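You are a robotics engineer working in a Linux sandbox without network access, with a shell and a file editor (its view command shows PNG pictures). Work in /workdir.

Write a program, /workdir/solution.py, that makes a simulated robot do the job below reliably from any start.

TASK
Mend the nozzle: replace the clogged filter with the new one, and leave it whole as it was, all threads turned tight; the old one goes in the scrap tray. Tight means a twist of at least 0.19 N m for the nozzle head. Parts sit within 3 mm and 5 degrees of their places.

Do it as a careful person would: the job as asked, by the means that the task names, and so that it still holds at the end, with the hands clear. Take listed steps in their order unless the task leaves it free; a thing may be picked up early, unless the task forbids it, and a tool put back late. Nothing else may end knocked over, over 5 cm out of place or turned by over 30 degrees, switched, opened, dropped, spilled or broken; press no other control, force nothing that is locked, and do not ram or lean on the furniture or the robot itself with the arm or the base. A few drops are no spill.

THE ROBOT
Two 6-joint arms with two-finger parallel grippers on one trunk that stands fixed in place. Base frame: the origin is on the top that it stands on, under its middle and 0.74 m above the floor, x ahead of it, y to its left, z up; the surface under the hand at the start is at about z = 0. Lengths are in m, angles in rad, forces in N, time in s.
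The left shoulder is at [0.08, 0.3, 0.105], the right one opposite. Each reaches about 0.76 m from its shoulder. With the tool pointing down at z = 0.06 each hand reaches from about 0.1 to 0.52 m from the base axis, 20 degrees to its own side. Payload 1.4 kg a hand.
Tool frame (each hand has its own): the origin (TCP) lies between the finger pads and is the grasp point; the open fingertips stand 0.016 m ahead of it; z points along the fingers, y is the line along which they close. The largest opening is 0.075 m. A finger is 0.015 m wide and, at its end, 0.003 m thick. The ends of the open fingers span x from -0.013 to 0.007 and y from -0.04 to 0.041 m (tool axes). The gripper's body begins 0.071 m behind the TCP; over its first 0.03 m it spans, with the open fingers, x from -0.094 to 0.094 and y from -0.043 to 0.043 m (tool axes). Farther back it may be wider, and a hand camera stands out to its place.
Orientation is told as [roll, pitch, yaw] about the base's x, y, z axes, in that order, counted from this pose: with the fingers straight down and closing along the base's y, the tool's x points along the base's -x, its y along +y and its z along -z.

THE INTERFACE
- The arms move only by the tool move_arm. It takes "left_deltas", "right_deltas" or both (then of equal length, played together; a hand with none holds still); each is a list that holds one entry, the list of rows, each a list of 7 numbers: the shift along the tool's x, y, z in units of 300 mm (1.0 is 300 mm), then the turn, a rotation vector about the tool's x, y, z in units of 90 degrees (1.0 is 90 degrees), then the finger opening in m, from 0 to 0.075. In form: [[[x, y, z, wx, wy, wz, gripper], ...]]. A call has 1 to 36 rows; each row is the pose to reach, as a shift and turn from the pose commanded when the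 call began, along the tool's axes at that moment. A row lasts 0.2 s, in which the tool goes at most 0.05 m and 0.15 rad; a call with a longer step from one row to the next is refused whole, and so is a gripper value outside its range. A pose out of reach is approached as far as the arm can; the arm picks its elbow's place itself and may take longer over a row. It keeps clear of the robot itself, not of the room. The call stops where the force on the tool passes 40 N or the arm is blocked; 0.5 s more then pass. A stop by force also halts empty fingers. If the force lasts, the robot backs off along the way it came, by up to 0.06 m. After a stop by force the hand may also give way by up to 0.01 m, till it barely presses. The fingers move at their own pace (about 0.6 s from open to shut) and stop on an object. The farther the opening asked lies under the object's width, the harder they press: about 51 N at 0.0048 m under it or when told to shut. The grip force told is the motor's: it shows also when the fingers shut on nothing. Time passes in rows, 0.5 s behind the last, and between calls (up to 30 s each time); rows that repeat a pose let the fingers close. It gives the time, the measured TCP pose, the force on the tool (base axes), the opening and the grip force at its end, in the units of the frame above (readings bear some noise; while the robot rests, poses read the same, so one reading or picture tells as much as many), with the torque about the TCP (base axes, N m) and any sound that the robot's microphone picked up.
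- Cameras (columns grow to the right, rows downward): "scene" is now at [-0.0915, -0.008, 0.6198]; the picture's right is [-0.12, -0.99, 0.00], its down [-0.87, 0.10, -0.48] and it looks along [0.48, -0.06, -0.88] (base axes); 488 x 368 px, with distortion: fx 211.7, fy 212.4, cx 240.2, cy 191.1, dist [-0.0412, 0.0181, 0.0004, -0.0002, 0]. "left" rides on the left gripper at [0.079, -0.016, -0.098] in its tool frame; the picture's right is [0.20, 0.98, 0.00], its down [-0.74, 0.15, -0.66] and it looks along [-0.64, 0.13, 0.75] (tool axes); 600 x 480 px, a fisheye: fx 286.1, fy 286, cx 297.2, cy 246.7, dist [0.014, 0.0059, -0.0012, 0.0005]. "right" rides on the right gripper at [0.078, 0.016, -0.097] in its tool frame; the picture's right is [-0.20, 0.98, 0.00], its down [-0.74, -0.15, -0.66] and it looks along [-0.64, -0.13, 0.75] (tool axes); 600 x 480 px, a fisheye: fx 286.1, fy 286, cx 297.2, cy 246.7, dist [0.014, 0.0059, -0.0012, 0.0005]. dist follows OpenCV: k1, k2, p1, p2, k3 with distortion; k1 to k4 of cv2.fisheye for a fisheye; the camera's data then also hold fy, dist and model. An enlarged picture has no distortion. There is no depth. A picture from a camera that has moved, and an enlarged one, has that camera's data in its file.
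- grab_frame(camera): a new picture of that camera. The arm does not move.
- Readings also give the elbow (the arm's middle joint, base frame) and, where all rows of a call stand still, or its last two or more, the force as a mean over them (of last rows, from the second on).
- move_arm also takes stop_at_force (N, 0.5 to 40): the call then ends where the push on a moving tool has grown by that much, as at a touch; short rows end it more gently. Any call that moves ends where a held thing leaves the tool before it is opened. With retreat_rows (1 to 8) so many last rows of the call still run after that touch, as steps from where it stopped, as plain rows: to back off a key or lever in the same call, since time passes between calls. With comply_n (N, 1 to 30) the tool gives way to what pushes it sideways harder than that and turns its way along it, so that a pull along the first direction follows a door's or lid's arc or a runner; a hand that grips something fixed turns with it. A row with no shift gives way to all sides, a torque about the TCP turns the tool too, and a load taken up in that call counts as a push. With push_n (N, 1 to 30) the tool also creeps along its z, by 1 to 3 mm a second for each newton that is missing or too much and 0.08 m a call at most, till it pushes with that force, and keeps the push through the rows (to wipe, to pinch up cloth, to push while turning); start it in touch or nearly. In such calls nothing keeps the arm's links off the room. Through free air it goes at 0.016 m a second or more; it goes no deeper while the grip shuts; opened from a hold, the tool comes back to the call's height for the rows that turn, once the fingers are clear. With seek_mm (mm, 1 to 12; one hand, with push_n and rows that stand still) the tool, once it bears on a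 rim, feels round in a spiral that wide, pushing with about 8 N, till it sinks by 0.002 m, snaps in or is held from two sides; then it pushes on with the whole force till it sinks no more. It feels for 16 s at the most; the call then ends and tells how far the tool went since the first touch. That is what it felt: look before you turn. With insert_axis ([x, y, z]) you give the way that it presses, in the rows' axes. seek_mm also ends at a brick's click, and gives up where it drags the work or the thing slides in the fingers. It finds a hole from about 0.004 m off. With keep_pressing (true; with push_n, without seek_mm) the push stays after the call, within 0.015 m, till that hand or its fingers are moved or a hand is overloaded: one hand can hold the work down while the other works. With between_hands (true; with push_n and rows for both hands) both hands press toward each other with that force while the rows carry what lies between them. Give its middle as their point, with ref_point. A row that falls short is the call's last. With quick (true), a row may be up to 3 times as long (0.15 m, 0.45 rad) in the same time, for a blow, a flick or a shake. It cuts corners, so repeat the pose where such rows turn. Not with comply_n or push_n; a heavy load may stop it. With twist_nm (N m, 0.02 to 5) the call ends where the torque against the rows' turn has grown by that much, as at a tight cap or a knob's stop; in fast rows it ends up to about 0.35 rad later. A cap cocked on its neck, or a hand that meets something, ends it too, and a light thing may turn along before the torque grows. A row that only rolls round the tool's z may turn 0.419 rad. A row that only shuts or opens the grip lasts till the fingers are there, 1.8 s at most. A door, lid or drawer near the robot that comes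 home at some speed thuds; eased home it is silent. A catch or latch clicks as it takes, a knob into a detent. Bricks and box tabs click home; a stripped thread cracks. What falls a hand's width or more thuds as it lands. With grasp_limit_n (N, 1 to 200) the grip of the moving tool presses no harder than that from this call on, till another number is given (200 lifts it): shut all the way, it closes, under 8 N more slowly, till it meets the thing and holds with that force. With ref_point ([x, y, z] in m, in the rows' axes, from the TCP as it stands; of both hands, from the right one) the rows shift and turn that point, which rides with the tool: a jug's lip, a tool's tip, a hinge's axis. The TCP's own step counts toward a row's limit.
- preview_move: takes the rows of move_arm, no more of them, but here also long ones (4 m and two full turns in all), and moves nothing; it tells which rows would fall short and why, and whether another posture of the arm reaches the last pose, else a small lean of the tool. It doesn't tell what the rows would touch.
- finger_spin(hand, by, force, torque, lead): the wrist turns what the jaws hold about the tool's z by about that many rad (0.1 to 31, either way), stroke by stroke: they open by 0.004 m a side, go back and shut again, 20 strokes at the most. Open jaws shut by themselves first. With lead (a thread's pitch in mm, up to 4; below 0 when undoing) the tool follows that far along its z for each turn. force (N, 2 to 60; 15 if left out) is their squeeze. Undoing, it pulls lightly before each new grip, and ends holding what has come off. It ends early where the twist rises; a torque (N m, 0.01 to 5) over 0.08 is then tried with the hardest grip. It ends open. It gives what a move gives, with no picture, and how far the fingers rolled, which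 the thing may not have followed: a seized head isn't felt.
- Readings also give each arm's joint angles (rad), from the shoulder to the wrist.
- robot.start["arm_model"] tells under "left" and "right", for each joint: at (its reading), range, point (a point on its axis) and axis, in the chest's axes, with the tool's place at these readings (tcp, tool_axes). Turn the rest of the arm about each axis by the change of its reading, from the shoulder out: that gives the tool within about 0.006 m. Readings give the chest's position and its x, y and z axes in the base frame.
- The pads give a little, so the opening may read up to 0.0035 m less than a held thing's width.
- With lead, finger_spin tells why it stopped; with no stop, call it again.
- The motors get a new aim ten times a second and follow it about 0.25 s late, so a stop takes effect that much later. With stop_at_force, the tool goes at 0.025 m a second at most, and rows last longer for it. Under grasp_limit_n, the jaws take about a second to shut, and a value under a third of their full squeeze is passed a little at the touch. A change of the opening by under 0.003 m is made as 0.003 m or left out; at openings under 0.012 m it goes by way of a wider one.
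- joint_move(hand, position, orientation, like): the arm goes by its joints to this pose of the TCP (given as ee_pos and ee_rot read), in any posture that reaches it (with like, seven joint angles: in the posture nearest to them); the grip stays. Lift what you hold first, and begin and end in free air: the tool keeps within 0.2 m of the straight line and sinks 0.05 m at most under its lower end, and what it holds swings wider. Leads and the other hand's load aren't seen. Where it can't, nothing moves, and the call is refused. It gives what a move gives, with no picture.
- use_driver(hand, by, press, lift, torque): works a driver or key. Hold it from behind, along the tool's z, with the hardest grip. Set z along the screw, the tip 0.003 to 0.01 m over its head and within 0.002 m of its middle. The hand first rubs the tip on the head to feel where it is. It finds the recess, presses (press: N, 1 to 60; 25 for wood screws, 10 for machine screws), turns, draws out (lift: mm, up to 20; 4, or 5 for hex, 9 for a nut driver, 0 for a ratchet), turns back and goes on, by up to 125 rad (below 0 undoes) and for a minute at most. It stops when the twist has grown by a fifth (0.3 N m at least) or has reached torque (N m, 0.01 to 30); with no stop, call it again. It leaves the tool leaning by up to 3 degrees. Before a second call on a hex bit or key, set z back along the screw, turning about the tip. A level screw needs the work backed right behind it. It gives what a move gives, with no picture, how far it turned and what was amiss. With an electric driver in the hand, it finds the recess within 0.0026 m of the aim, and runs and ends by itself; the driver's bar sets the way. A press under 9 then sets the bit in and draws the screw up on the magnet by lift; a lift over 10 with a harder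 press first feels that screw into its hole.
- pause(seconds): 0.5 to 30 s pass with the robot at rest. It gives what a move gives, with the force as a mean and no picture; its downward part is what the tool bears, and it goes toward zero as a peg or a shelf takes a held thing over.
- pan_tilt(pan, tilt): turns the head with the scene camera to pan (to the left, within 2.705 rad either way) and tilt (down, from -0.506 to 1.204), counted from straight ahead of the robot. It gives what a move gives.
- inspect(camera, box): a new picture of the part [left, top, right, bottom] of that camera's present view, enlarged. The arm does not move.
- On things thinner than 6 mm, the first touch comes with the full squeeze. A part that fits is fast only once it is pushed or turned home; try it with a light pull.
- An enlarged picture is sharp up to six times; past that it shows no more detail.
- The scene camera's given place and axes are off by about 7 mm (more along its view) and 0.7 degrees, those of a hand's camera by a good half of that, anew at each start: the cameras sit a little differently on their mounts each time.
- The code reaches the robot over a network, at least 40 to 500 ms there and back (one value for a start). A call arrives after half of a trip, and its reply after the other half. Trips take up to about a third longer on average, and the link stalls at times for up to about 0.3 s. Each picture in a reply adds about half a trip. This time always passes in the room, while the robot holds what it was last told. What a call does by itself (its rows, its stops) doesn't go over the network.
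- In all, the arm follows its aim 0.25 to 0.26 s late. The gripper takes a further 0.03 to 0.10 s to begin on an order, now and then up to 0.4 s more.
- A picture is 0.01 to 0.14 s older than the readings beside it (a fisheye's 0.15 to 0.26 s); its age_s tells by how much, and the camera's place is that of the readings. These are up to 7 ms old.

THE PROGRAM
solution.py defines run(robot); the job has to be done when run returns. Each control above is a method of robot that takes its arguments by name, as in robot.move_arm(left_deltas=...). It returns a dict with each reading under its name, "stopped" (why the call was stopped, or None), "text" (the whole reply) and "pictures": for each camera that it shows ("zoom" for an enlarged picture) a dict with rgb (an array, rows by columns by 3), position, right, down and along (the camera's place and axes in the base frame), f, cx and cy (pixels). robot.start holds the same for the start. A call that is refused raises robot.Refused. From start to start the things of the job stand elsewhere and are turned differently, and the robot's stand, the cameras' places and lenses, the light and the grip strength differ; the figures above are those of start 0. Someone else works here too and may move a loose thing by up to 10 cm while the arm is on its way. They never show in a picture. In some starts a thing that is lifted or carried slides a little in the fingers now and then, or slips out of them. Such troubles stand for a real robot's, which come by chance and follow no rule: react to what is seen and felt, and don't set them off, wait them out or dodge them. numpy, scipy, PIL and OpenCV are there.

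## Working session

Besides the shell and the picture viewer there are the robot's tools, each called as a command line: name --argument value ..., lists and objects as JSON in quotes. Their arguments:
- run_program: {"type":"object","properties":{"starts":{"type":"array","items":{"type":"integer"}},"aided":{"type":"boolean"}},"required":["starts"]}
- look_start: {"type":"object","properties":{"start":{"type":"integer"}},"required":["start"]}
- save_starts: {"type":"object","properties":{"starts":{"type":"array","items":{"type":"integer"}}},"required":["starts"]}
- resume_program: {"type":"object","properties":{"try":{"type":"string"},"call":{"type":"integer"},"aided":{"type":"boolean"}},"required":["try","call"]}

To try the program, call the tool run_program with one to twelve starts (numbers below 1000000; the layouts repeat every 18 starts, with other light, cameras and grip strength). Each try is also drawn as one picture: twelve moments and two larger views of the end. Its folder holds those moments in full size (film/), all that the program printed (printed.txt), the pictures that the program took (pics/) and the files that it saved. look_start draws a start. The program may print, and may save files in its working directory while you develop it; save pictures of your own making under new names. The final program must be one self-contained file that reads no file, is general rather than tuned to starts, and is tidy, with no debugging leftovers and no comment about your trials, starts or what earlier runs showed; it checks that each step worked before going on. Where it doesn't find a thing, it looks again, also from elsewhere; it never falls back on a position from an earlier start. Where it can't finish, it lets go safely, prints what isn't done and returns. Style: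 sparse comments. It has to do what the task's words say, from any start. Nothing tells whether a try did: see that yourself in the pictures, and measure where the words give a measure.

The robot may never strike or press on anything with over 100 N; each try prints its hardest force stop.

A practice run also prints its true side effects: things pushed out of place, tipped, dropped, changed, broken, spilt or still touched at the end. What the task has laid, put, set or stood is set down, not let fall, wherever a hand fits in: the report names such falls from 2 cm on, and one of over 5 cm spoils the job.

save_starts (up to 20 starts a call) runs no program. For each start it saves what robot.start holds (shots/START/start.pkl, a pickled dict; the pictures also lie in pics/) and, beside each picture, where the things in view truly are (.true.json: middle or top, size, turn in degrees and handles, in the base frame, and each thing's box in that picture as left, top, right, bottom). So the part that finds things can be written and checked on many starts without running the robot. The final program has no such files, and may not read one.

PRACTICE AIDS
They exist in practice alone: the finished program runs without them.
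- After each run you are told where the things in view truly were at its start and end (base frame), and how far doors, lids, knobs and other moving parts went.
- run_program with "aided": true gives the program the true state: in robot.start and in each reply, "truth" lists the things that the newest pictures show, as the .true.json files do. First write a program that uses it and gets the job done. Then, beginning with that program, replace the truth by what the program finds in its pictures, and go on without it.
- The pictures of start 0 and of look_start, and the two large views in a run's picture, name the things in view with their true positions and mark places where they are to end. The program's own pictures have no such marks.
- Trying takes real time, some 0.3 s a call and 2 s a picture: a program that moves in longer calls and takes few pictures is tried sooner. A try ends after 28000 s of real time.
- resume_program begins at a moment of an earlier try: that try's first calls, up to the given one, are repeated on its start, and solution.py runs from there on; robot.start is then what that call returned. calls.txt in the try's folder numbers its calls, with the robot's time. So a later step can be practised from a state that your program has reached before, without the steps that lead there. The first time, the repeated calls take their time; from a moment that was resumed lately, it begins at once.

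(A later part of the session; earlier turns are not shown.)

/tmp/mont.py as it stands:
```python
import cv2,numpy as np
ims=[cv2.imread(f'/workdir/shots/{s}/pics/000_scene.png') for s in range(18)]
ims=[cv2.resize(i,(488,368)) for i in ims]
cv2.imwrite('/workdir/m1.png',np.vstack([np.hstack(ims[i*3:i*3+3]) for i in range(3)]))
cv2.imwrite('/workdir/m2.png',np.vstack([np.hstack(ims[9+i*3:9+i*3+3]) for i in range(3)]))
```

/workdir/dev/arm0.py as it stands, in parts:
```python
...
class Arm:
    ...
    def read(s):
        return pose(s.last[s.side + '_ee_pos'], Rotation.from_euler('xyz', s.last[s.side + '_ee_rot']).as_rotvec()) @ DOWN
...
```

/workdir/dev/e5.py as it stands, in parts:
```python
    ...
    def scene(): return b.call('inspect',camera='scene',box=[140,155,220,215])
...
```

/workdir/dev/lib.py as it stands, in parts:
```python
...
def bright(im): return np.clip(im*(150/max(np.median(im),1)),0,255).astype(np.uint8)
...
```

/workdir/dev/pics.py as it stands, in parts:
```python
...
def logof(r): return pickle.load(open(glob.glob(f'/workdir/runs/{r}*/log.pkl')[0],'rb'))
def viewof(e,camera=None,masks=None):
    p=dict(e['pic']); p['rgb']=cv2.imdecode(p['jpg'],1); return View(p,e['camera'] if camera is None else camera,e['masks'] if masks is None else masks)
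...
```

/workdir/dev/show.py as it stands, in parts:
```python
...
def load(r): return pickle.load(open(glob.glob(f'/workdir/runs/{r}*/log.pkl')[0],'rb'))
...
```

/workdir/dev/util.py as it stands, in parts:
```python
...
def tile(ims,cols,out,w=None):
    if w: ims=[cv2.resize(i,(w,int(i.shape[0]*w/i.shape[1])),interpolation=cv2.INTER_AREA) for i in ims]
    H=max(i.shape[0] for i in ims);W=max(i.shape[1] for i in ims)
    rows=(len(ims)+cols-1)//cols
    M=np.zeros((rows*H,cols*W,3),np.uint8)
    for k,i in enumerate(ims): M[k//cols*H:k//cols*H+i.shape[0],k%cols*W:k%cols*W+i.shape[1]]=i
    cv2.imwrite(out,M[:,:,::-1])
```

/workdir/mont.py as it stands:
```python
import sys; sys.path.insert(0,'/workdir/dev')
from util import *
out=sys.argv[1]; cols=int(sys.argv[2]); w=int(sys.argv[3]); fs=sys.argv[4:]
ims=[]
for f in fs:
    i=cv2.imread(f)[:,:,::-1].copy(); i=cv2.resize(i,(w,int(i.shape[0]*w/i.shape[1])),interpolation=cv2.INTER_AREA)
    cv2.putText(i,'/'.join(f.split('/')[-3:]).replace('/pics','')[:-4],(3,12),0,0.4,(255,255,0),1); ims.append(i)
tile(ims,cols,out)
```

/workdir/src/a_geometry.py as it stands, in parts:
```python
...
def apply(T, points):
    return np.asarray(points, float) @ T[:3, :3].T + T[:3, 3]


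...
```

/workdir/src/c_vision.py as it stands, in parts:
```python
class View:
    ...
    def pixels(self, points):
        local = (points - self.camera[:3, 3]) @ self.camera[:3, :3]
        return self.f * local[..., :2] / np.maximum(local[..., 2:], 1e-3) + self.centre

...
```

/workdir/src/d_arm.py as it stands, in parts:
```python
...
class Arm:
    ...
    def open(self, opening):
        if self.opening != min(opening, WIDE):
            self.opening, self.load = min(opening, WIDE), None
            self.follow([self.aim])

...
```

```bash
cd /workdir && cat dev/lib.py dev/pics.py dev/show.py dev/slides.py; cat /tmp/e.py /tmp/f.py; ls runs; python - <<'E'
import pickle,numpy as np
np.set_printoptions(precision=1,suppress=True,linewidth=160)
for s in (22,29,18):
    o=pickle.load(open(f'runs/017_start{s}/log.pkl','rb'))
    print(s)
    for r,d,e in o: print(r,round(d,3),e*1000)
    if s==22: pass
E
```

```text
import sys,glob,pickle,json
sys.path.insert(0,'/workdir/dev')
from util import load,draw,tile
import util
from scipy.spatial.transform import Rotation
exec(''.join(open(f).read() for f in sorted(glob.glob('/workdir/src/[a-z]_*.py'))))
def bright(im): return np.clip(im*(150/max(np.median(im),1)),0,255).astype(np.uint8)
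def overlay(v,model,T,im=None):
    im=bright(v.rgb) if im is None else im
    X,n,c=v.outline(model,T)
    if len(X)==0: return im
    uv=v.pixels(apply(T,X)); off,g=v.edges(uv,n,c,2)
    for p,ok in zip(uv,(abs(off)<1.2)&(g>.012)): cv2.circle(im,tuple(np.round(p*16).astype(int)),13,(0,255,0) if ok else (255,0,0),-1,cv2.LINE_AA,4)
    return im
def ba(items,P,free,reaches,prior=.003):
    """items: view, model(P), T, optional group (shared pose correction), sigma"""
    groups=sorted({it.setdefault('group',id(it)) for it in items},key=str); m=len(free); P0=dict(P)
    X0={g:np.zeros(6) for g in groups}
    for it in items: it.setdefault('T0',it['T']); X0[it['group']]=gap(np.eye(4),inv(it['T0'])@it['T'])
    for reach in reaches:
        N=m+6*len(groups); H=np.zeros((N,N)); G=np.zeros(N)
        for it in items:
            v=it['view']; a=m+6*groups.index(it['group']); x=X0[it['group']]; T=it['T0']@pose(x[:3],x[3:])
            eye=apply(inv(T),v.camera[:3,3]); S=it['model'](P,eye); X,n,c=v.outline(lambda e:S,T)
            if len(X)<5: continue
            # derivative of each point by the dimensions: from the two corners of its side
            V=np.vstack([s[0] for s in S]); dV=np.array([(np.vstack([s[0] for s in it['model']({**P,k:P[k]+1e-4},eye)])-V)/1e-4 for k in free])
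            A=[];B=[];o=0
            for s in S:
                i=cv2.convexHull(v.pixels(apply(T,s[0])).astype(np.float32),returnPoints=False)[:,0]+o; o+=len(s[0])
                if s[1] is not None: A+=list(i);B+=list(np.roll(i,-1))
            A=np.array(A);B=np.array(B); D=V[B]-V[A]; t=np.clip(((X[:,None]-V[A])*D).sum(2)/((D*D).sum(1)+1e-18),0,1)
            j=norm(V[A]+t[...,None]*D-X[:,None],axis=2).argmin(1); t=t[np.arange(len(X)),j][:,None]
            dX=dV[:,A[j]]*(1-t)+dV[:,B[j]]*t if m else []
            f=lambda T,X:(v.pixels(apply(T,X))*n).sum(1); b=f(T,X)
            off,g=v.edges(v.pixels(apply(T,X)),n,c,reach); r=-off
            w=np.clip(g/.03,0,1)**2/(1+(r/max(1,reach/2.5))**2)**2/4
            J=np.zeros((len(X),N))
            for k in range(m): J[:,k]=(f(T,X+1e-5*dX[k])-b)/1e-5
            for k,e in enumerate(np.eye(6)*1e-5): J[:,a+k]=(f(it['T0']@pose((x+e)[:3],(x+e)[3:]),X)-b)/1e-5
            H+=J.T@(J*w[:,None]); G+=J.T@(w*r); it['q']=np.mean((abs(r)<1.2)&(g>.012))
        for g in groups:
            it=[i for i in items if i['group']==g][0]; s=np.array(it.get('sigma',[.01]*3+[.05]*3)); i=np.arange(6)+m+6*groups.index(g)
            H[i,i]+=s**-2; G[i]+=X0[g]/s**2
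        i=np.arange(m); H[i,i]+=prior**-2; G[i]+=np.array([P[k]-P0[k] for k in free])/prior**2
        x=-np.linalg.solve(H,G)
        for j,k in enumerate(free): P[k]+=x[j]
        for a,g in enumerate(groups): X0[g]=X0[g]+x[m+6*a:m+6*a+6]
    for it in items: x=X0[it['group']]; it['T']=it['T0']@pose(x[:3],x[3:])
    print({k:round(float(P[k]),5) for k in free}); print([round(float(it.get('q',0)),2) for it in items])
    return X0
def undistort(p,f=572,c=(300,240),size=(600,480)):
    """pinhole picture from a raw fisheye"""
    K=np.array([[p['f'],0,p['cx']],[0,p['fy'],p['cy']],[0,0,1]]); Kn=np.array([[f,0,c[0]],[0,f,c[1]],[0,0,1.]])
    return {**p,'rgb':cv2.fisheye.undistortImage(p['rgb'],K,np.array(p['dist']),Knew=Kn,new_size=size),'f':f,'cx':c[0],'cy':c[1]}
exec(open('/workdir/dev/lib.py').read())
def logof(r): return pickle.load(open(glob.glob(f'/workdir/runs/{r}*/log.pkl')[0],'rb'))
def viewof(e,camera=None,masks=None):
    p=dict(e['pic']); p['rgb']=cv2.imdecode(p['jpg'],1); return View(p,e['camera'] if camera is None else camera,e['masks'] if masks is None else masks)
def drawn(e):
    im=bright(viewof(e).rgb)
    for f in e['fits'][-1:]: im=overlay(viewof(e,f['camera'],f['masks']),lambda eye:f['solids'],f['T'],im)
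    cv2.putText(im,f"{e['n']} "+' '.join(f"{f['q']:.2f}" for f in e['fits'][-1:]),(4,24),0,.8,(255,255,0),2); return im
if __name__=='__main__':
    ims=[]
    for a in sys.argv[3:]:
        r,ns=a.split(':'); D=logof(r); lo,hi=(int(x) for x in (ns.split('-')*2)[:2])
        ims+=[drawn(e) for e in D['log'] if lo<=e['n']<=hi and 'pic' in e]
    tile(ims,int(sys.argv[1]),'/workdir/m1.png',int(sys.argv[2])); print(len(ims))
import sys,pickle,glob,numpy as np
np.set_printoptions(precision=1,suppress=True,linewidth=220)
exec(open('/workdir/src/a_geometry.py').read())
def load(r): return pickle.load(open(glob.glob(f'/workdir/runs/{r}*/log.pkl')[0],'rb'))
if __name__=='__main__':
    D=load(sys.argv[1]); a,b=(int(x) for x in sys.argv[2:4])
    for e in D['log']:
        if not a<=e['n']<=b: continue
        r=e['reply']; st='<'.join(x for x in e['stack'] if x not in('follow','_fo','call','mend','run'))[:44]
        if 'tool' in e:
            s=e['side']; print(e['n'],f"t{r['t']:.0f}",st,'at',e['tool'][:3,3]*1000,'err',gap(e['goal'],e['tool'])*1000,'F',np.array(r[s+'_ft_force']),'Tz',r[s+'_wrist_torque'][2],'q7',r[s+'_joint angles'][6],'w',r[s+'_grip_width'],(r['stopped'] or '')[:150])
        else:
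            print(e['n'],e['kind'],st,[(f['name'][:8],round(f['q'],2),(f['T'][:3,3]*1000).round(1).tolist(),(rotvec(f['T'][:3,:3])*1000).round().tolist()) for f in e.get('fits',[])][-3:],[(t['name'][:10],t['centre'],t['yaw'],t['tilt']) for t in r.get('truth',[]) if t['name'] in sys.argv[4:] and 'centre' in t])
import sys; sys.path.insert(0,'/workdir/dev')
from show import *
for r in sys.argv[1:]:
  for d in sorted(glob.glob(f'/workdir/runs/{r}*/')):
    D=load(d.split('/')[-2]); print(d.split('/')[-2]); last=None; out=[]
    for e in D['log']:
        if 'tool' in e: last=e
        if e['kind']=='inspect' and 'see_load' in e['stack'] and e.get('fits'):
            f=e['fits'][-1]; g=gap(last['held'],inv(last['tool'])@f['T'])*1000
            if norm(g[:3])>1.8 or norm(g[3:])>30 or f['q']<.45: print('   ',e['n'],last['load'],round(f['q'],2),g,e['stack'][2])
exec(open('/workdir/dev/pics.py').read().split("if __name__")[0])
def collect(name,runs=('013','016_start18','016_start19','016_start29','016_start34','016_start35','016_start30'),n=6):
    out=[]
    for r in runs:
        es=[e for e in logof(r)['log'] if e.get('fits') and e['fits'][-1]['name'].startswith(name) and e['fits'][-1]['q']>.5]
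        for e in es[::max(1,len(es)//n)]:
            f=e['fits'][-1]; held='see_load' in e['stack']
            out.append(dict(view=viewof(e,f['camera'],f['masks']),T=f['guess'] if held else f['T'],held=held,sigma=[.004]*3+[.015,.015,.2 if name=='band' else 1e-4],e=e))
    return out
def sheet(items,P,k=8):
    ims=[overlay(it['view'],lambda eye:it['model'](P,eye),it['T']) for it in items[::max(1,len(items)//k)][:k]]
    tile(ims,4,'/workdir/m1.png',440)
exec(open('/tmp/e.py').read())
P=dict(r=.0245,h=.044,ri=.0206,ri0=.0206,b=.0005)
def m(P,eye):
    g=type('o',(),P)
    return [(box((.024,.0315),(-.008,.008),(.012,.032)),PLAIN),(hull([(g.r,0),(g.r,g.h)]),GOLD),(ring(g.r,g.h),PLAIN),(ring(g.ri,g.h),PLAIN)]
I=collect('band')
for it in I: it['model']=m
X=ba(I,P,['h','ri'],(9,7,5,4,3,3,2,2,2),.002); sheet(I,P)
002_start1
003_start2
004_start2
005_start2
006_start2
007_start2
008_start2
009_start2
010_start2
011_start0
011_start1
011_start10
011_start3
011_start4
011_start5
011_start7
011_start9
012_start2
013_start2
014_start2
015_start2
016_start18
016_start19
016_start22
016_start24
016_start29
016_start30
016_start34
016_start35
017_start18
017_start22
017_start29
22
0.28 -0.08 [  2.    3.8  18.4 -12.7  12.2   7.8]
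0.28 -0.072 [-2.  -4.2 10.4 -4.7  4.2 -0.2]
0.28 -0.064 [-10.   -9.2   2.4   3.3  -3.8  -8.2]
0.28 -0.056 [ -6.  -12.2  -5.6   9.3  -8.8  -9.2]
0.28 -0.048 [-5.  -9.2 -4.6  8.3 -7.8 -6.2]
0.28 -0.04 [-4.  -8.2 -5.6  9.3 -8.8 -9.2]
0.28 -0.032 [ -7.   -6.2 -10.6  12.3 -11.8 -10.2]
0.28 -0.024 [ -8.   -5.2  -9.6  13.3 -12.8  -9.2]
0.28 -0.016 [ -4.  -10.2  -3.6   7.3  -8.8  -3.2]
0.28 -0.008 [ -7.  -11.2  -4.6  10.3 -10.8 -11.2]
0.28 0.0 [-10.  -10.2  -7.6  13.3 -11.8 -10.2]
0.28 0.06 [ -5.  -11.2  -6.6  10.3  -7.8  -8.2]
0.28 0.061 [ -4.  -12.2  -5.6   9.3  -8.8  -7.2]
0.28 0.061 [ -4.  -12.2  -5.6   9.3  -8.8  -7.2]
0.28 0.052 [-0.  -3.2  3.4  2.3 -1.8 -1.2]
0.28 0.044 [ 4.   4.8  9.4 -5.7  6.2  6.8]
0.28 0.036 [  2.   11.8   8.4 -10.7   7.2   7.8]
0.28 0.028 [  3.   17.8   9.4 -11.7  10.2   4.8]
0.28 0.02 [  2.   13.8  10.4 -12.7   9.2   9.8]
0.28 0.012 [ 5.  15.8  8.4 -9.7 12.2  6.8]
0.28 0.004 [  2.    9.8  13.4 -12.7  10.2  11.8]
0.28 -0.004 [ 5.  16.8  8.4 -9.7 13.2  8.8]
0.28 -0.06 [ 7.  16.8  3.4 -3.7 11.2 12.8]
0.28 0.04 [ -6.   -6.2 -10.6  14.3 -10.8  -9.2]
0.28 -0.06 [  7.    7.8  14.4 -13.7  14.2  10.8]
0.28 0 [ -4.  -10.2  -5.6  11.3 -10.8  -7.2]
0.44 -0.08 [ 6.  11.8 10.3 -8.6 12.1  9.9]
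0.44 -0.072 [ 0.   3.8  2.3 -0.6  5.1  1.9]
0.44 -0.064 [-5.  -4.2 -0.7  5.4 -2.9 -6.1]
0.44 -0.056 [ -8.  -10.2  -4.7   8.4 -10.9 -10.1]
0.44 -0.048 [-3.  -9.2 -7.7 10.4 -5.9 -6.1]
0.44 -0.04 [ -3.  -17.2   1.3   4.4  -6.9  -7.1]
0.44 -0.032 [ -4.  -15.2  -1.7   7.4 -13.9 -10.1]
0.44 -0.024 [ -6.  -14.2   3.3   5.4 -12.9  -6.1]
0.44 -0.016 [ -6.  -12.2  -1.7   6.4 -11.9  -5.1]
0.44 -0.008 [ -3.  -13.2  -4.7  10.4  -5.9  -9.1]
0.44 0.0 [ -4.  -17.2  -1.7   8.4  -8.9 -10.1]
0.44 0.06 [ -5.  -18.2   6.3   5.4 -10.9  -9.1]
0.44 0.061 [ -6.  -14.2   5.3   6.4 -11.9 -10.1]
0.44 0.061 [ -6.  -14.2   5.3   6.4 -11.9 -10.1]
0.44 0.052 [ 1.  -5.2 14.3 -2.6 -2.9 -1.1]
0.44 0.044 [ 6.   0.8 15.3 -7.6  1.1  2.9]
0.44 0.036 [  7.    8.8  21.3 -13.6   7.1   8.9]
0.44 0.028 [ 4.  13.8 14.3 -9.6 14.1  6.9]
0.44 0.02 [ 4.  16.8  9.3 -4.6 13.1  9.9]
0.44 0.012 [ 5.  17.8  9.3 -6.6 12.1  8.9]
0.44 0.004 [ 2.  14.8 11.3 -7.6 10.1  7.9]
0.44 -0.004 [  3.   10.8  16.3 -11.6  11.1  10.9]
0.44 -0.06 [ 7.  19.8  4.3 -8.6 16.1 10.9]
0.44 0.04 [ -8.  -12.2  -3.7   9.4 -11.9  -9.1]
0.44 -0.06 [ 5.  12.8  7.3 -8.6  7.1  7.9]
0.44 0 [ -4.   -5.2 -20.7  16.4 -10.9 -12.1]
29
0.28 -0.08 [  8.    6.6  13.5 -16.8  12.2  10. ]
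0.28 -0.072 [ 3.  -1.4  5.5 -8.8  5.2  4. ]
0.28 -0.064 [-3.  -9.4 -2.5 -0.8 -0.8 -2. ]
0.28 -0.056 [-2.  -5.4 -6.5  5.2 -6.8 -5. ]
0.28 -0.048 [ -3.   -9.4  -5.5   6.2  -9.8 -10. ]
0.28 -0.04 [ -8.  -10.4  -6.5   9.2 -12.8  -9. ]
0.28 -0.032 [-4.  -4.4 -2.5  4.2 -9.8 -5. ]
0.28 -0.024 [ -3.  -12.4  -3.5   7.2  -8.8  -9. ]
0.28 -0.016 [ -6.  -10.4  -4.5   8.2 -13.8  -7. ]
0.28 -0.008 [ -5.  -12.4  -3.5   6.2  -9.8  -2. ]
0.28 0.0 [ -6.  -10.4  -6.5   9.2 -13.8  -9. ]
0.28 0.06 [ -3.  -11.4  -7.5  11.2  -9.8  -4. ]
0.28 0.061 [ -2.  -10.4  -8.5  12.2 -10.8  -3. ]
0.28 0.061 [ -2.  -10.4  -8.5  12.2 -10.8  -3. ]
0.28 0.052 [ 5.  -1.4  0.5  3.2 -1.8  2. ]
0.28 0.044 [ 6.   6.6  6.5 -2.8  5.2  7. ]
0.28 0.036 [ 7.  12.6 11.5 -7.8  7.2  9. ]
0.28 0.028 [  3.   13.6  12.5 -10.8   7.2   9. ]
0.28 0.02 [  7.    7.6  11.5 -11.8  13.2  10. ]
0.28 0.012 [  5.    7.6  16.5 -15.8  10.2  12. ]
0.28 0.004 [  7.    9.6  15.5 -13.8  15.2   8. ]
0.28 -0.004 [  3.   12.6  16.5 -14.8  11.2   6. ]
0.28 -0.06 [  5.   12.6   9.5 -12.8  14.2   4. ]
0.28 0.04 [ -9.   -6.4 -15.5  12.2 -11.8 -14. ]
0.28 -0.06 [  7.    7.6  13.5 -10.8  13.2   8. ]
0.28 0 [  1.   -5.4 -13.5  14.2  -8.8  -5. ]
0.44 -0.08 [  4.    9.4  12.7 -11.7  10.2   7. ]
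0.44 -0.072 [ 1.   1.4  6.7 -3.7  4.2  2. ]
0.44 -0.064 [-5.  -6.6  0.7  1.3 -3.8 -6. ]
0.44 -0.056 [ -2.  -14.6  -0.3   3.3  -4.8  -5. ]
0.44 -0.048 [ -5.  -15.6   1.7   3.3 -11.8  -3. ]
0.44 -0.04 [ -3.  -19.6   0.7   5.3  -5.8  -4. ]
0.44 -0.032 [ -5.  -13.6  -3.3  10.3  -7.8  -6. ]
0.44 -0.024 [ -3.  -20.6   0.7   6.3 -12.8  -7. ]
0.44 -0.016 [ -4.  -21.6   1.7   3.3  -9.8  -7. ]
0.44 -0.008 [ -7.  -11.6  -6.3  11.3 -12.8  -9. ]
0.44 0.0 [ -4.   -7.6 -11.3  16.3  -8.8  -9. ]
0.44 0.06 [ -0.  -16.6   1.7   4.3  -7.8  -2. ]
0.44 0.061 [ -1.  -17.6   0.7   5.3  -8.8  -3. ]
0.44 0.061 [ -1.  -17.6   0.7   5.3  -8.8  -3. ]
0.44 0.052 [ 5.  -8.6  9.7 -3.7  0.2  4. ]
0.44 0.044 [ 8.  -0.6  9.7 -2.7  6.2 10. ]
0.44 0.036 [ 9.   7.4 13.7 -8.7 11.2  6. ]
0.44 0.028 [  6.   10.4  18.7 -11.7  10.2   9. ]
0.44 0.02 [  7.   14.4  19.7 -12.7  13.2   8. ]
0.44 0.012 [  3.   12.4  18.7 -13.7   7.2   7. ]
0.44 0.004 [  7.   16.4  14.7 -11.7  12.2  10. ]
0.44 -0.004 [  5.   15.4  17.7 -12.7  13.2   7. ]
0.44 -0.06 [ 5.  17.4  1.7 -3.7 11.2  9. ]
0.44 0.04 [ -2.  -14.6  -5.3  12.3 -10.8  -5. ]
0.44 -0.06 [ 3.  17.4  1.7 -7.7 13.2  8. ]
0.44 0 [ -4.  -19.6  -0.3   5.3 -10.8  -7. ]
18
0.28 -0.08 [ 4.1  8.5 10.3 -9.4 12.2  8. ]
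0.28 -0.072 [ 0.1  2.5  2.3 -1.4  4.2  2. ]
0.28 -0.064 [-4.9 -5.5 -5.7  4.6 -3.8 -6. ]
0.28 -0.056 [-1.9 -3.5 -6.7  7.6 -4.8 -5. ]
0.28 -0.048 [ -1.9 -11.5  -4.7   6.6  -2.8  -1. ]
0.28 -0.04 [ -9.9  -8.5  -6.7   9.6 -10.8 -11. ]
0.28 -0.032 [ -4.9 -11.5  -0.7   6.6  -7.8  -5. ]
0.28 -0.024 [ -4.9 -10.5  -5.7   7.6  -7.8  -9. ]
0.28 -0.016 [-3.9 -6.5 -8.7  8.6 -6.8 -7. ]
0.28 -0.008 [-2.9 -9.5 -9.7 11.6 -7.8 -4. ]
0.28 0.0 [ -3.9 -13.5  -1.7   5.6  -6.8  -3. ]
0.28 0.06 [ -7.9  -9.5  -7.7  11.6  -9.8 -13. ]
0.28 0.061 [ -8.9 -10.5  -8.7  12.6 -10.8 -14. ]
0.28 0.061 [ -8.9 -10.5  -8.7  12.6 -10.8 -14. ]
0.28 0.052 [-1.9 -1.5 -1.7  3.6 -2.8 -1. ]
0.28 0.044 [ 2.1  6.5  6.3 -4.4  3.2  5. ]
0.28 0.036 [ 3.1 12.5 11.3 -7.4  6.2  9. ]
0.28 0.028 [ 4.1 17.5 12.3 -6.4  8.2  7. ]
0.28 0.02 [  7.1  11.5  16.3 -11.4  15.2  11. ]
0.28 0.012 [  3.1  10.5  16.3 -12.4   9.2   5. ]
0.28 0.004 [ 4.1  9.5 13.3 -7.4 10.2 12. ]
0.28 -0.004 [ 5.1 12.5 14.3 -8.4 13.2  9. ]
0.28 -0.06 [ 7.1  7.5 13.3 -7.4 13.2  9. ]
0.28 0.04 [ -8.9  -8.5 -10.7   8.6 -10.8 -12. ]
0.28 -0.06 [12.1 19.5  2.3 -7.4 14.2 15. ]
0.28 0 [-2.9 -8.5 -8.7 12.6 -6.8 -9. ]
0.44 -0.08 [ 4.1 11.2 16.7 -9.5 10.2 10. ]
0.44 -0.072 [ 0.1  3.2  8.7 -3.5  4.2  2. ]
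0.44 -0.064 [-4.9 -4.8  2.7  4.5 -3.8 -6. ]
0.44 -0.056 [ -1.9 -12.8  -2.3   9.5  -1.8  -5. ]
0.44 -0.048 [ -2.9 -13.8   0.7   1.5  -2.8  -4. ]
0.44 -0.04 [ -2.9 -14.8  -6.3   7.5  -5.8  -7. ]
0.44 -0.032 [ -4.9 -15.8  -2.3   5.5  -7.8 -10. ]
0.44 -0.024 [ -4.9 -13.8  -6.3   7.5  -7.8  -9. ]
0.44 -0.016 [ -3.9 -14.8  -5.3   8.5  -8.8  -8. ]
0.44 -0.008 [-4.9 -9.8 -6.3  9.5 -7.8 -8. ]
0.44 0.0 [-2.9 -9.8 -6.3  3.5 -6.8 -7. ]
0.44 0.06 [ -6.9 -16.8  -5.3   9.5 -12.8  -8. ]
0.44 0.061 [ -5.9 -14.8  -2.3   7.5 -13.8  -7. ]
0.44 0.061 [ -5.9 -14.8  -2.3   7.5 -13.8  -7. ]
0.44 0.052 [ 1.1 -5.8  4.7 -1.5 -1.8  2. ]
0.44 0.044 [ 6.1  2.2  7.7 -0.5  3.2  7. ]
0.44 0.036 [ 3.1 10.2 12.7 -5.5  7.2 11. ]
0.44 0.028 [ 4.1 16.2  6.7 -2.5 10.2  9. ]
0.44 0.02 [ 2.1 14.2 12.7 -9.5  8.2 10. ]
0.44 0.012 [  6.1  17.2  16.7 -11.5  14.2  11. ]
0.44 0.004 [  2.1  14.2  19.7 -14.5  10.2  10. ]
0.44 -0.004 [ 5.1 17.2 11.7 -7.5 16.2 11. ]
0.44 -0.06 [ 3.1 15.2  8.7 -7.5  9.2  8. ]
0.44 0.04 [ -3.9 -14.8   1.7   2.5  -8.8  -5. ]
0.44 -0.06 [  2.1  14.2  10.7 -12.5   7.2   6. ]
0.44 0 [ -5.9 -14.8  -2.3   7.5  -8.8 -10. ]
```

```bash
cd /workdir
python - <<'E'
import json,glob,pickle,numpy as np
print(glob.glob('shots/7/*')+glob.glob('shots/7/pics/*'))
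t=json.load(open(glob.glob('shots/7/pics/*scene.true.json')[0]))
for x in (t if isinstance(t,list) else t.get('things',t)): print(x)
s=pickle.load(open('shots/7/start.pkl','rb'))
m=s['arm_model']['left']
for k in m: print(k,np.round(m[k],3).tolist())
E
cat dev/util.py
python - <<'E'
exec(open('/workdir/dev/pics.py').read().split("if __name__")[0])
ims=[]
for r in ('016_start18','016_start24','016_start35'):
    ims+=[bright(viewof(e).rgb) for e in logof(r)['log'] if 'pic' in e and 'survey' in e['stack']]
print([i.shape for i in ims])
tile(ims,4,'/workdir/m1.png',480)
E
```

```text
['shots/7/start.pkl', 'shots/7/pics', 'shots/7/pics/000_scene.png', 'shots/7/pics/000_left.json', 'shots/7/pics/000_left.png', 'shots/7/pics/000_scene.json', 'shots/7/pics/000_scene.true.json', 'shots/7/pics/000_right.true.json', 'shots/7/pics/000_right.png', 'shots/7/pics/000_left.true.json', 'shots/7/pics/000_right.json']
{'name': 'filter', 'centre': [0.291, -0.094, 0.025], 'size': [0.02, 0.02, 0.05], 'yaw': -38.0, 'tilt': 0, 'foot_top_z': [0.0, 0.05], 'box': [240, 210, 246, 222]}
{'name': 'heater band', 'centre': [0.219, 0.005, 0.084], 'size': [0.049, 0.056, 0.044], 'yaw': -90.0, 'tilt': 0, 'foot_top_z': [0.062, 0.106], 'box': [206, 221, 223, 244]}
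{'name': 'nozzle head', 'centre': [0.215, 0.005, 0.107], 'size': [0.04, 0.04, 0.066], 'yaw': -90.0, 'tilt': 0, 'foot_top_z': [0.074, 0.14], 'box': [206, 221, 221, 235]}
{'name': 'scrap tray', 'top': [0.313, -0.271, 0.004], 'size': [0.104, 0.104], 'yaw': -95.0}
{'name': 'scrap tray', 'centre': [0.313, -0.271, 0.015], 'size': [0.11, 0.11, 0.03], 'yaw': -95.0, 'tilt': 0, 'foot_top_z': [0.0, 0.03], 'box': [272, 190, 310, 222]}
{'name': 'nozzle leaflet', 'centre': [0.522, -0.089, 0.133], 'size': [0.42, 0.193, 0.265], 'yaw': -97.0, 'tilt': 0, 'foot_top_z': [0.0, 0.265], 'box': [166, 106, 290, 193]}
{'name': 'filter block', 'centre': [0.185, -0.135, 0.009], 'size': [0.05, 0.05, 0.018], 'yaw': -90.0, 'tilt': 0, 'foot_top_z': [0.0, 0.018], 'box': [252, 236, 271, 255]}
{'name': 'cup rail', 'centre': [0.3, -0.57, 0.032], 'size': [0.13, 0.02, 0.063], 'yaw': -90.0, 'tilt': 0, 'foot_top_z': [0.0, 0.063], 'box': [360, 186, 385, 203]}
{'name': 'cup rail', 'centre': [0.23, -0.57, 0.032], 'size': [0.13, 0.02, 0.063], 'yaw': -90.0, 'tilt': 0, 'foot_top_z': [0.0, 0.063], 'box': [358, 202, 397, 220]}
{'name': 'thumb nut', 'centre': [0.16, -0.535, 0.008], 'size': [0.024, 0.024, 0.015], 'yaw': -90.0, 'tilt': 0, 'foot_top_z': [0.0, 0.015], 'box': [375, 228, 384, 235]}
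{'name': 'thumb nut', 'centre': [0.16, -0.605, 0.008], 'size': [0.024, 0.024, 0.015], 'yaw': -90.0, 'tilt': 0, 'foot_top_z': [0.0, 0.015], 'box': [394, 225, 403, 232]}
at [0.008, 0.437, 0.0, 1.332, 1.385, 1.558, 0.012]
range [[-2.583, 3.019], [-1.536, 2.059], [0.0, 0.0], [0.035, 3.054], [-1.536, 1.536], [0.035, 3.107], [-2.059, 2.059]]
point [[0.06, 0.3, -0.041], [0.08, 0.3, 0.0], [0.08, 0.3, 0.0], [0.192, 0.299, 0.239], [0.444, 0.297, 0.25], [0.482, 0.297, 0.176], [0.442, 0.296, 0.141]]
axis [[0.0, 0.0, -1.0], [0.008, 1.0, 0.0], [0.0, 0.0, 0.0], [0.008, 1.0, 0.0], [0.008, 1.0, 0.0], [1.0, -0.008, -0.012], [0.012, 0.013, 1.0]]
import cv2,json,numpy as np,pickle
def load(path):
    d=json.load(open(path[:-4]+'.json'))
    d={k:(np.array(v) if isinstance(v,list) else v) for k,v in d.items()}
    d['rgb']=cv2.imread(path)[:,:,::-1].copy()
    return d
def proj(p,X):
    Y=(np.atleast_2d(X)-p['position'])@np.array([p['right'],p['down'],p['along']]).T
    return np.c_[p['f']*Y[:,0]/Y[:,2]+p['cx'],p['f']*Y[:,1]/Y[:,2]+p['cy']]
def circ(c,r,z,n=60):
    a=np.linspace(0,2*np.pi,n); return np.c_[c[0]+r*np.cos(a),c[1]+r*np.sin(a),z+0*a]
def draw(im,uv,col=(0,255,0),closed=False):
    cv2.polylines(im,[np.round(uv*16).astype(np.int32)],closed,col,1,cv2.LINE_AA,4)
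def tile(ims,cols,out,w=None):
    if w: ims=[cv2.resize(i,(w,int(i.shape[0]*w/i.shape[1])),interpolation=cv2.INTER_AREA) for i in ims]
    H=max(i.shape[0] for i in ims);W=max(i.shape[1] for i in ims)
    rows=(len(ims)+cols-1)//cols
    M=np.zeros((rows*H,cols*W,3),np.uint8)
    for k,i in enumerate(ims): M[k//cols*H:k//cols*H+i.shape[0],k%cols*W:k%cols*W+i.shape[1]]=i
    cv2.imwrite(out,M[:,:,::-1])
[(372, 488, 3), (372, 488, 3), (372, 488, 3), (372, 488, 3), (372, 488, 3), (372, 488, 3), (372, 488, 3), (372, 488, 3), (372, 488, 3), (372, 488, 3), (372, 488, 3), (372, 488, 3)]Traceback (most recent call last):
  File "<stdin>", line 7, in <module>
    return _wrapfunc(a, 'round', decimals=decimals, out=out)
    return _wrapit(obj, method, *args, **kwds)
    result = getattr(arr, method)(*args, **kwds)
numpy._core._exceptions._UFuncOutputCastingError: Cannot cast ufunc 'multiply' output from dtype('float64') to dtype('bool') with casting rule 'same_kind'
```

View /workdir/m1.png

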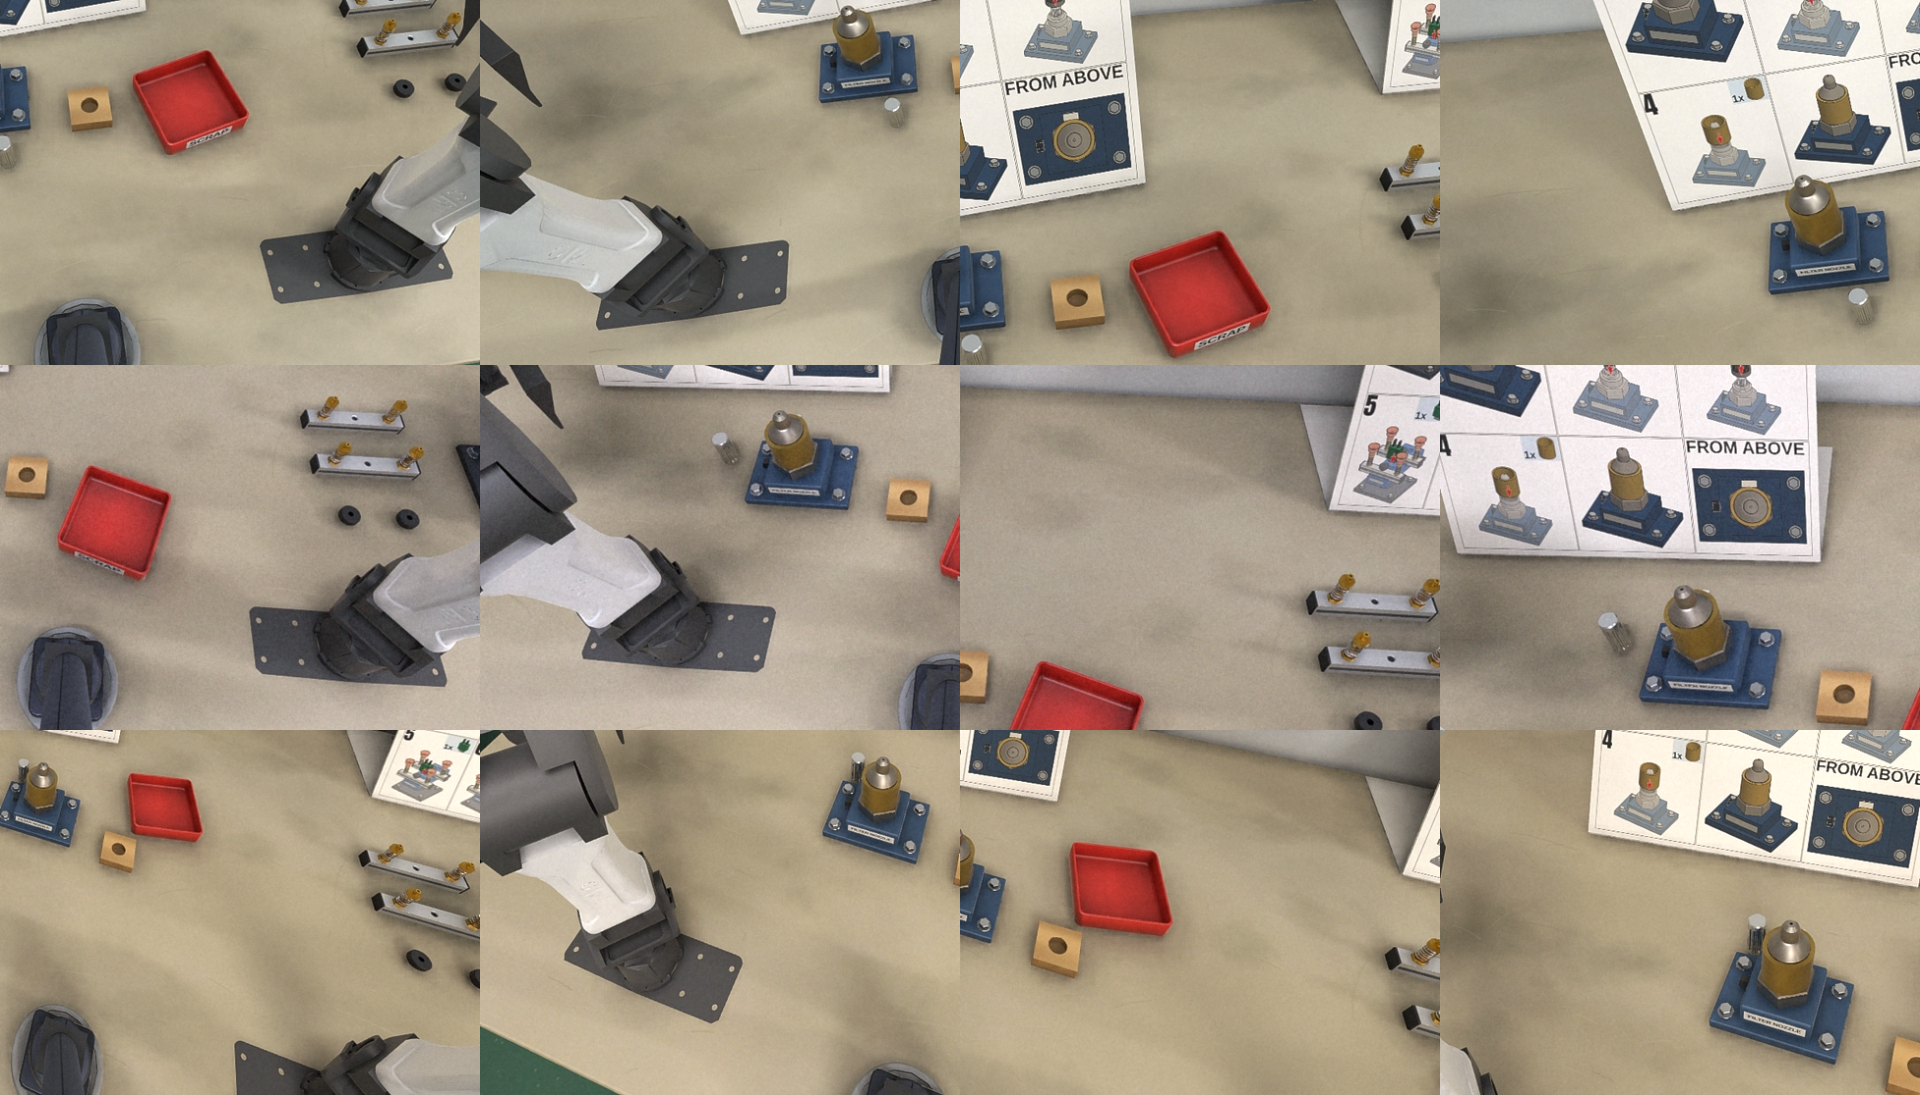

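```bash
cd /workdir && python - <<'E'
import json,glob,pickle,numpy as np
for s in range(18):
    t=json.load(open(glob.glob(f'shots/{s}/pics/*scene.true.json')[0]))
    t=t if isinstance(t,list) else t.get('things',t)
    g=lambda n:[(x['centre'][:2],x['yaw']) for x in t if x['name']==n and 'centre' in x]
    S=pickle.load(open(f'shots/{s}/start.pkl','rb'))
    print(s,'N',g('nozzle head')[0][0],'F',[a for a,b in g('filter')],'T',g('scrap tray'),'B',g('filter block'),'L',g('nozzle leaflet'),S['head pan, tilt'],np.round(S['pictures']['scene']['position'],2))
E
python mont.py m1.png 6 320 shots/{0..17}/pics/000_scene.png
```

```text
0 N [0.315, 0.105] F [[0.23, 0.07]] T [([0.276, -0.158], -76.0)] B [([0.285, -0.035], -90.0)] L [([0.513, 0.086], -85.0)] [-0.115, 1.072] [-0.09 -0.01  0.62]
1 N [0.315, 0.105] F [[0.39, 0.011]] T [([0.299, -0.201], -62.0)] B [([0.285, -0.035], -90.0)] L [([0.535, 0.096], -91.0)] [0.129, 0.969] [-0.08  0.01  0.63]
2 N [0.265, 0.105] F [[0.313, 0.03]] T [([0.302, -0.198], -68.0)] B [([0.235, -0.035], -90.0)] L [([0.54, 0.028], -103.0)] [-0.187, 1.072] [-0.09 -0.01  0.62]
3 N [0.265, 0.105] F [[0.335, 0.014]] T [([0.174, -0.17], -113.0)] B [([0.235, -0.035], -90.0)] L [([0.531, 0.15], -100.0)] [-0.25, 1.152] [-0.1  -0.02  0.61]
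4 N [0.265, 0.055] F [[0.142, -0.123]] T [([0.335, -0.209], -88.0)] B [([0.235, -0.085], -90.0)] L [([0.471, 0.115], -88.0)] [-0.052, 1.038] [-0.09 -0.    0.62]
5 N [0.265, 0.155] F [[0.165, 0.043]] T [([0.213, -0.12], -119.0)] B [([0.235, 0.015], -90.0)] L [([0.502, 0.09], -84.0)] [-0.005, 1.056] [-0.09 -0.    0.62]
6 N [0.265, 0.205] F [[0.285, 0.307]] T [([0.18, -0.047], -108.0)] B [([0.235, 0.065], -90.0)] L [([0.496, 0.324], -88.0)] [0.192, 1.065] [-0.09  0.01  0.62]
7 N [0.215, 0.005] F [[0.291, -0.094]] T [([0.313, -0.271], -95.0)] B [([0.185, -0.135], -90.0)] L [([0.522, -0.089], -97.0)] [-0.168, 0.878] [-0.08 -0.01  0.63]
8 N [0.315, 0.205] F [[0.385, 0.08]] T [([0.368, -0.088], -102.0)] B [([0.285, 0.065], -90.0)] L [([0.579, 0.317], -75.0)] [0.264, 0.986] [-0.09  0.02  0.63]
9 N [0.315, 0.105] F [[0.33, -0.039]] T [([0.304, -0.201], -55.0)] B [([0.285, -0.035], -90.0)] L [([0.587, 0.077], -100.0)] [-0.126, 1.005] [-0.09 -0.01  0.62]
10 N [0.265, 0.205] F [[0.312, 0.099]] T [([0.369, -0.009], -99.0)] B [([0.235, 0.065], -90.0)] L [([0.556, 0.137], -90.0)] [0.187, 0.983] [-0.08  0.01  0.62]
11 N [0.315, 0.155] F [[0.471, 0.146]] T [([0.381, -0.146], -64.0)] B [([0.285, 0.015], -90.0)] L [([0.612, 0.062], -92.0)] [-0.103, 0.918] [-0.08 -0.01  0.63]
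12 N [0.315, 0.105] F [[0.398, -0.043]] T [([0.402, -0.153], -66.0)] B [([0.285, -0.035], -90.0)] L [([0.614, -0.012], -89.0)] [-0.002, 0.981] [-0.08 -0.    0.63]
13 N [0.315, 0.105] F [[0.403, 0.03]] T [([0.257, -0.193], -113.0)] B [([0.285, -0.035], -90.0)] L [([0.589, 0.181], -81.0)] [-0.394, 1.141] [-0.1  -0.02  0.62]
14 N [0.315, 0.105] F [[0.231, -0.092]] T [([0.395, -0.11], -81.0)] B [([0.285, -0.035], -90.0)] L [([0.602, 0.078], -93.0)] [0.054, 1.054] [-0.09  0.    0.62]
15 N [0.315, 0.205] F [[0.291, 0.103]] T [([0.411, 0.036], -153.0)] B [([0.285, 0.065], -90.0)] L [([0.623, 0.101], -88.0)] [0.037, 0.714] [-0.07  0.    0.65]
16 N [0.265, 0.055] F [[0.09, -0.022]] T [([0.211, -0.19], -95.0)] B [([0.235, -0.085], -90.0)] L [([0.52, 0.153], -80.0)] [-0.072, 1.093] [-0.09 -0.    0.62]
17 N [0.315, 0.105] F [[0.378, 0.153]] T [([0.391, -0.096], 11.0)] B [([0.285, -0.035], -90.0)] L [([0.598, 0.213], -84.0)] [-0.138, 0.969] [-0.08 -0.01  0.63]
```

View /workdir/m1.png

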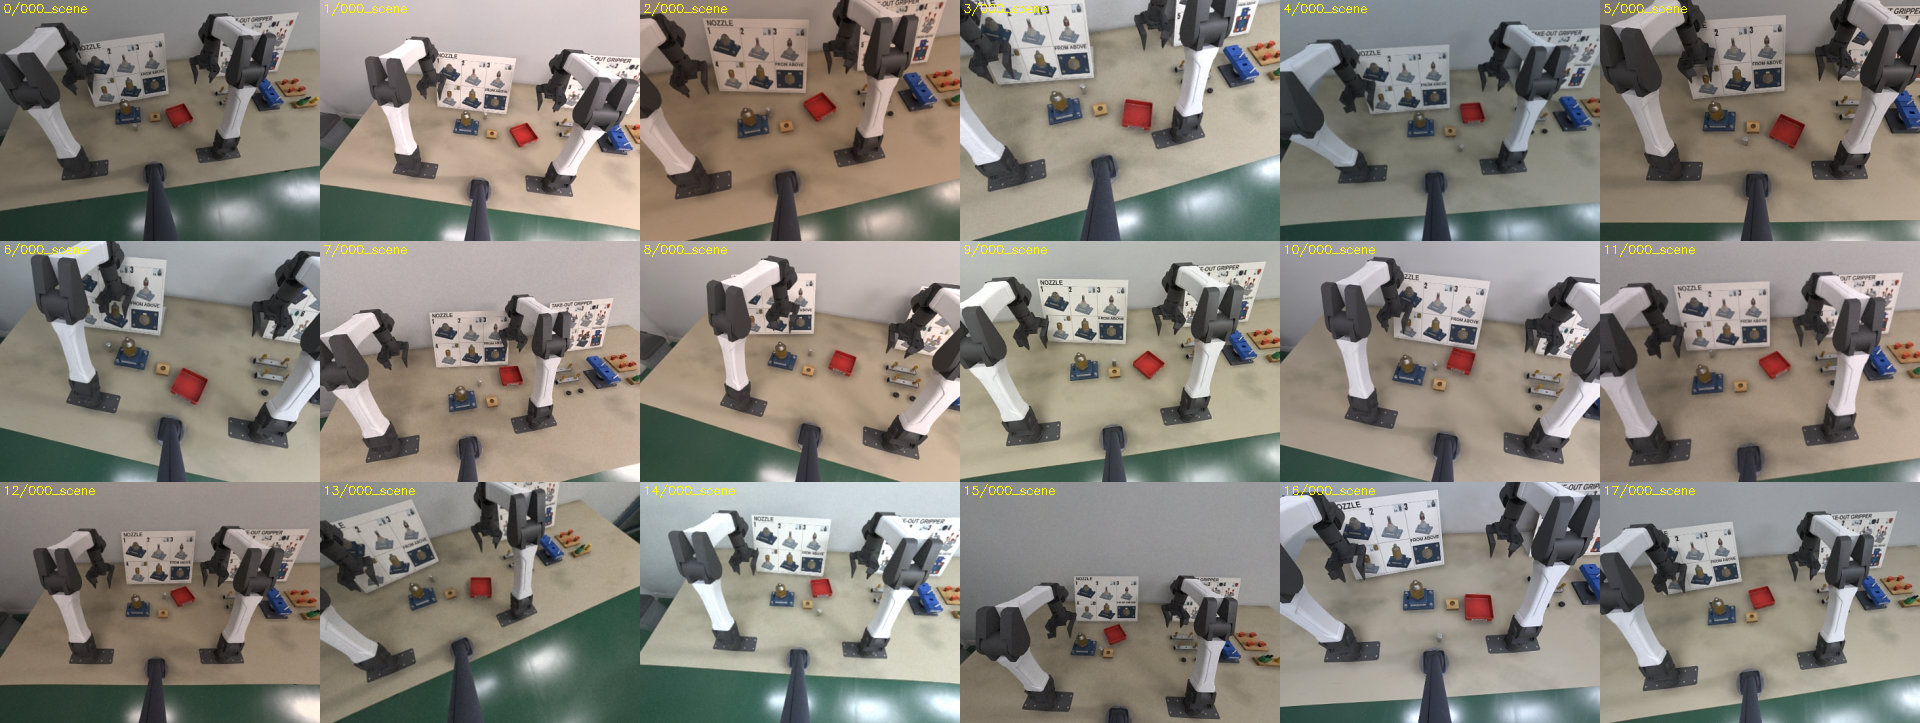

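```bash
cd /workdir && python - <<'E'
exec(open('/tmp/e.py').read())
ims=[]
for r in ('016_start18','016_start34'):
    L=logof(r)['log']
    es=[e for e in L if e.get('fits') and e['fits'][-1]['name'].startswith('filter')]
    print([(e['n'],e['stack'][1][:5],round(e['fits'][-1]['q'],2)) for e in es])
    for e in [es[i] for i in (0,2,3,4,5,7)]:
        v=viewof(e); f=e['fits'][-1]; c=v.pixels(apply(f['T'],[0,0,.025])); s=int(v.f*.04/norm(f['T'][:3,3]-v.camera[:3,3]))
        im=cv2.getRectSubPix(bright(v.rgb),(2*s,2*s),tuple(map(float,c))); ims.append(cv2.resize(im,(320,320),interpolation=cv2.INTER_CUBIC))
for r in ('016_start18','016_start34'):
    L=logof(r)['log']
    es=[e for e in L if e.get('fits') and 'calibrate' in e['stack'] and 'nozzle_from' in e['stack']]
    for e in es:
        v=viewof(e); f=e['fits'][-1]; c=v.pixels(apply(f['T'],[0,0,.09])); s=int(v.f*.05/norm(apply(f['T'],[0,0,.09])-v.camera[:3,3]))
        im=cv2.getRectSubPix(bright(v.rgb),(2*s,2*s),tuple(map(float,c))); ims.append(cv2.resize(im,(320,320),interpolation=cv2.INTER_CUBIC)); print(s,v.rgb.shape)
tile(ims,6,'/workdir/m1.png')
E
```

```text
[(103, 'see_l', 0.89), (105, 'see_l', 0.9), (112, 'see', 0.93), (115, 'see', 0.91), (117, 'see', 0.92), (124, 'see_l', 0.87), (127, 'see_l', 0.87), (138, 'see_l', 0.87), (143, 'see_l', 0.87), (148, 'see_l', 0.85)]
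[(106, 'see_l', 0.92), (108, 'see_l', 0.89), (116, 'see', 0.9), (119, 'see', 0.97), (121, 'see', 0.94), (123, 'see', 0.98), (129, 'see_l', 0.9), (132, 'see_l', 0.8), (137, 'see_l', 0.79), (142, 'see_l', 0.79)]
114 (600, 600, 3)
124 (600, 600, 3)
112 (600, 600, 3)
112 (600, 600, 3)
117 (600, 600, 3)
113 (600, 600, 3)
```

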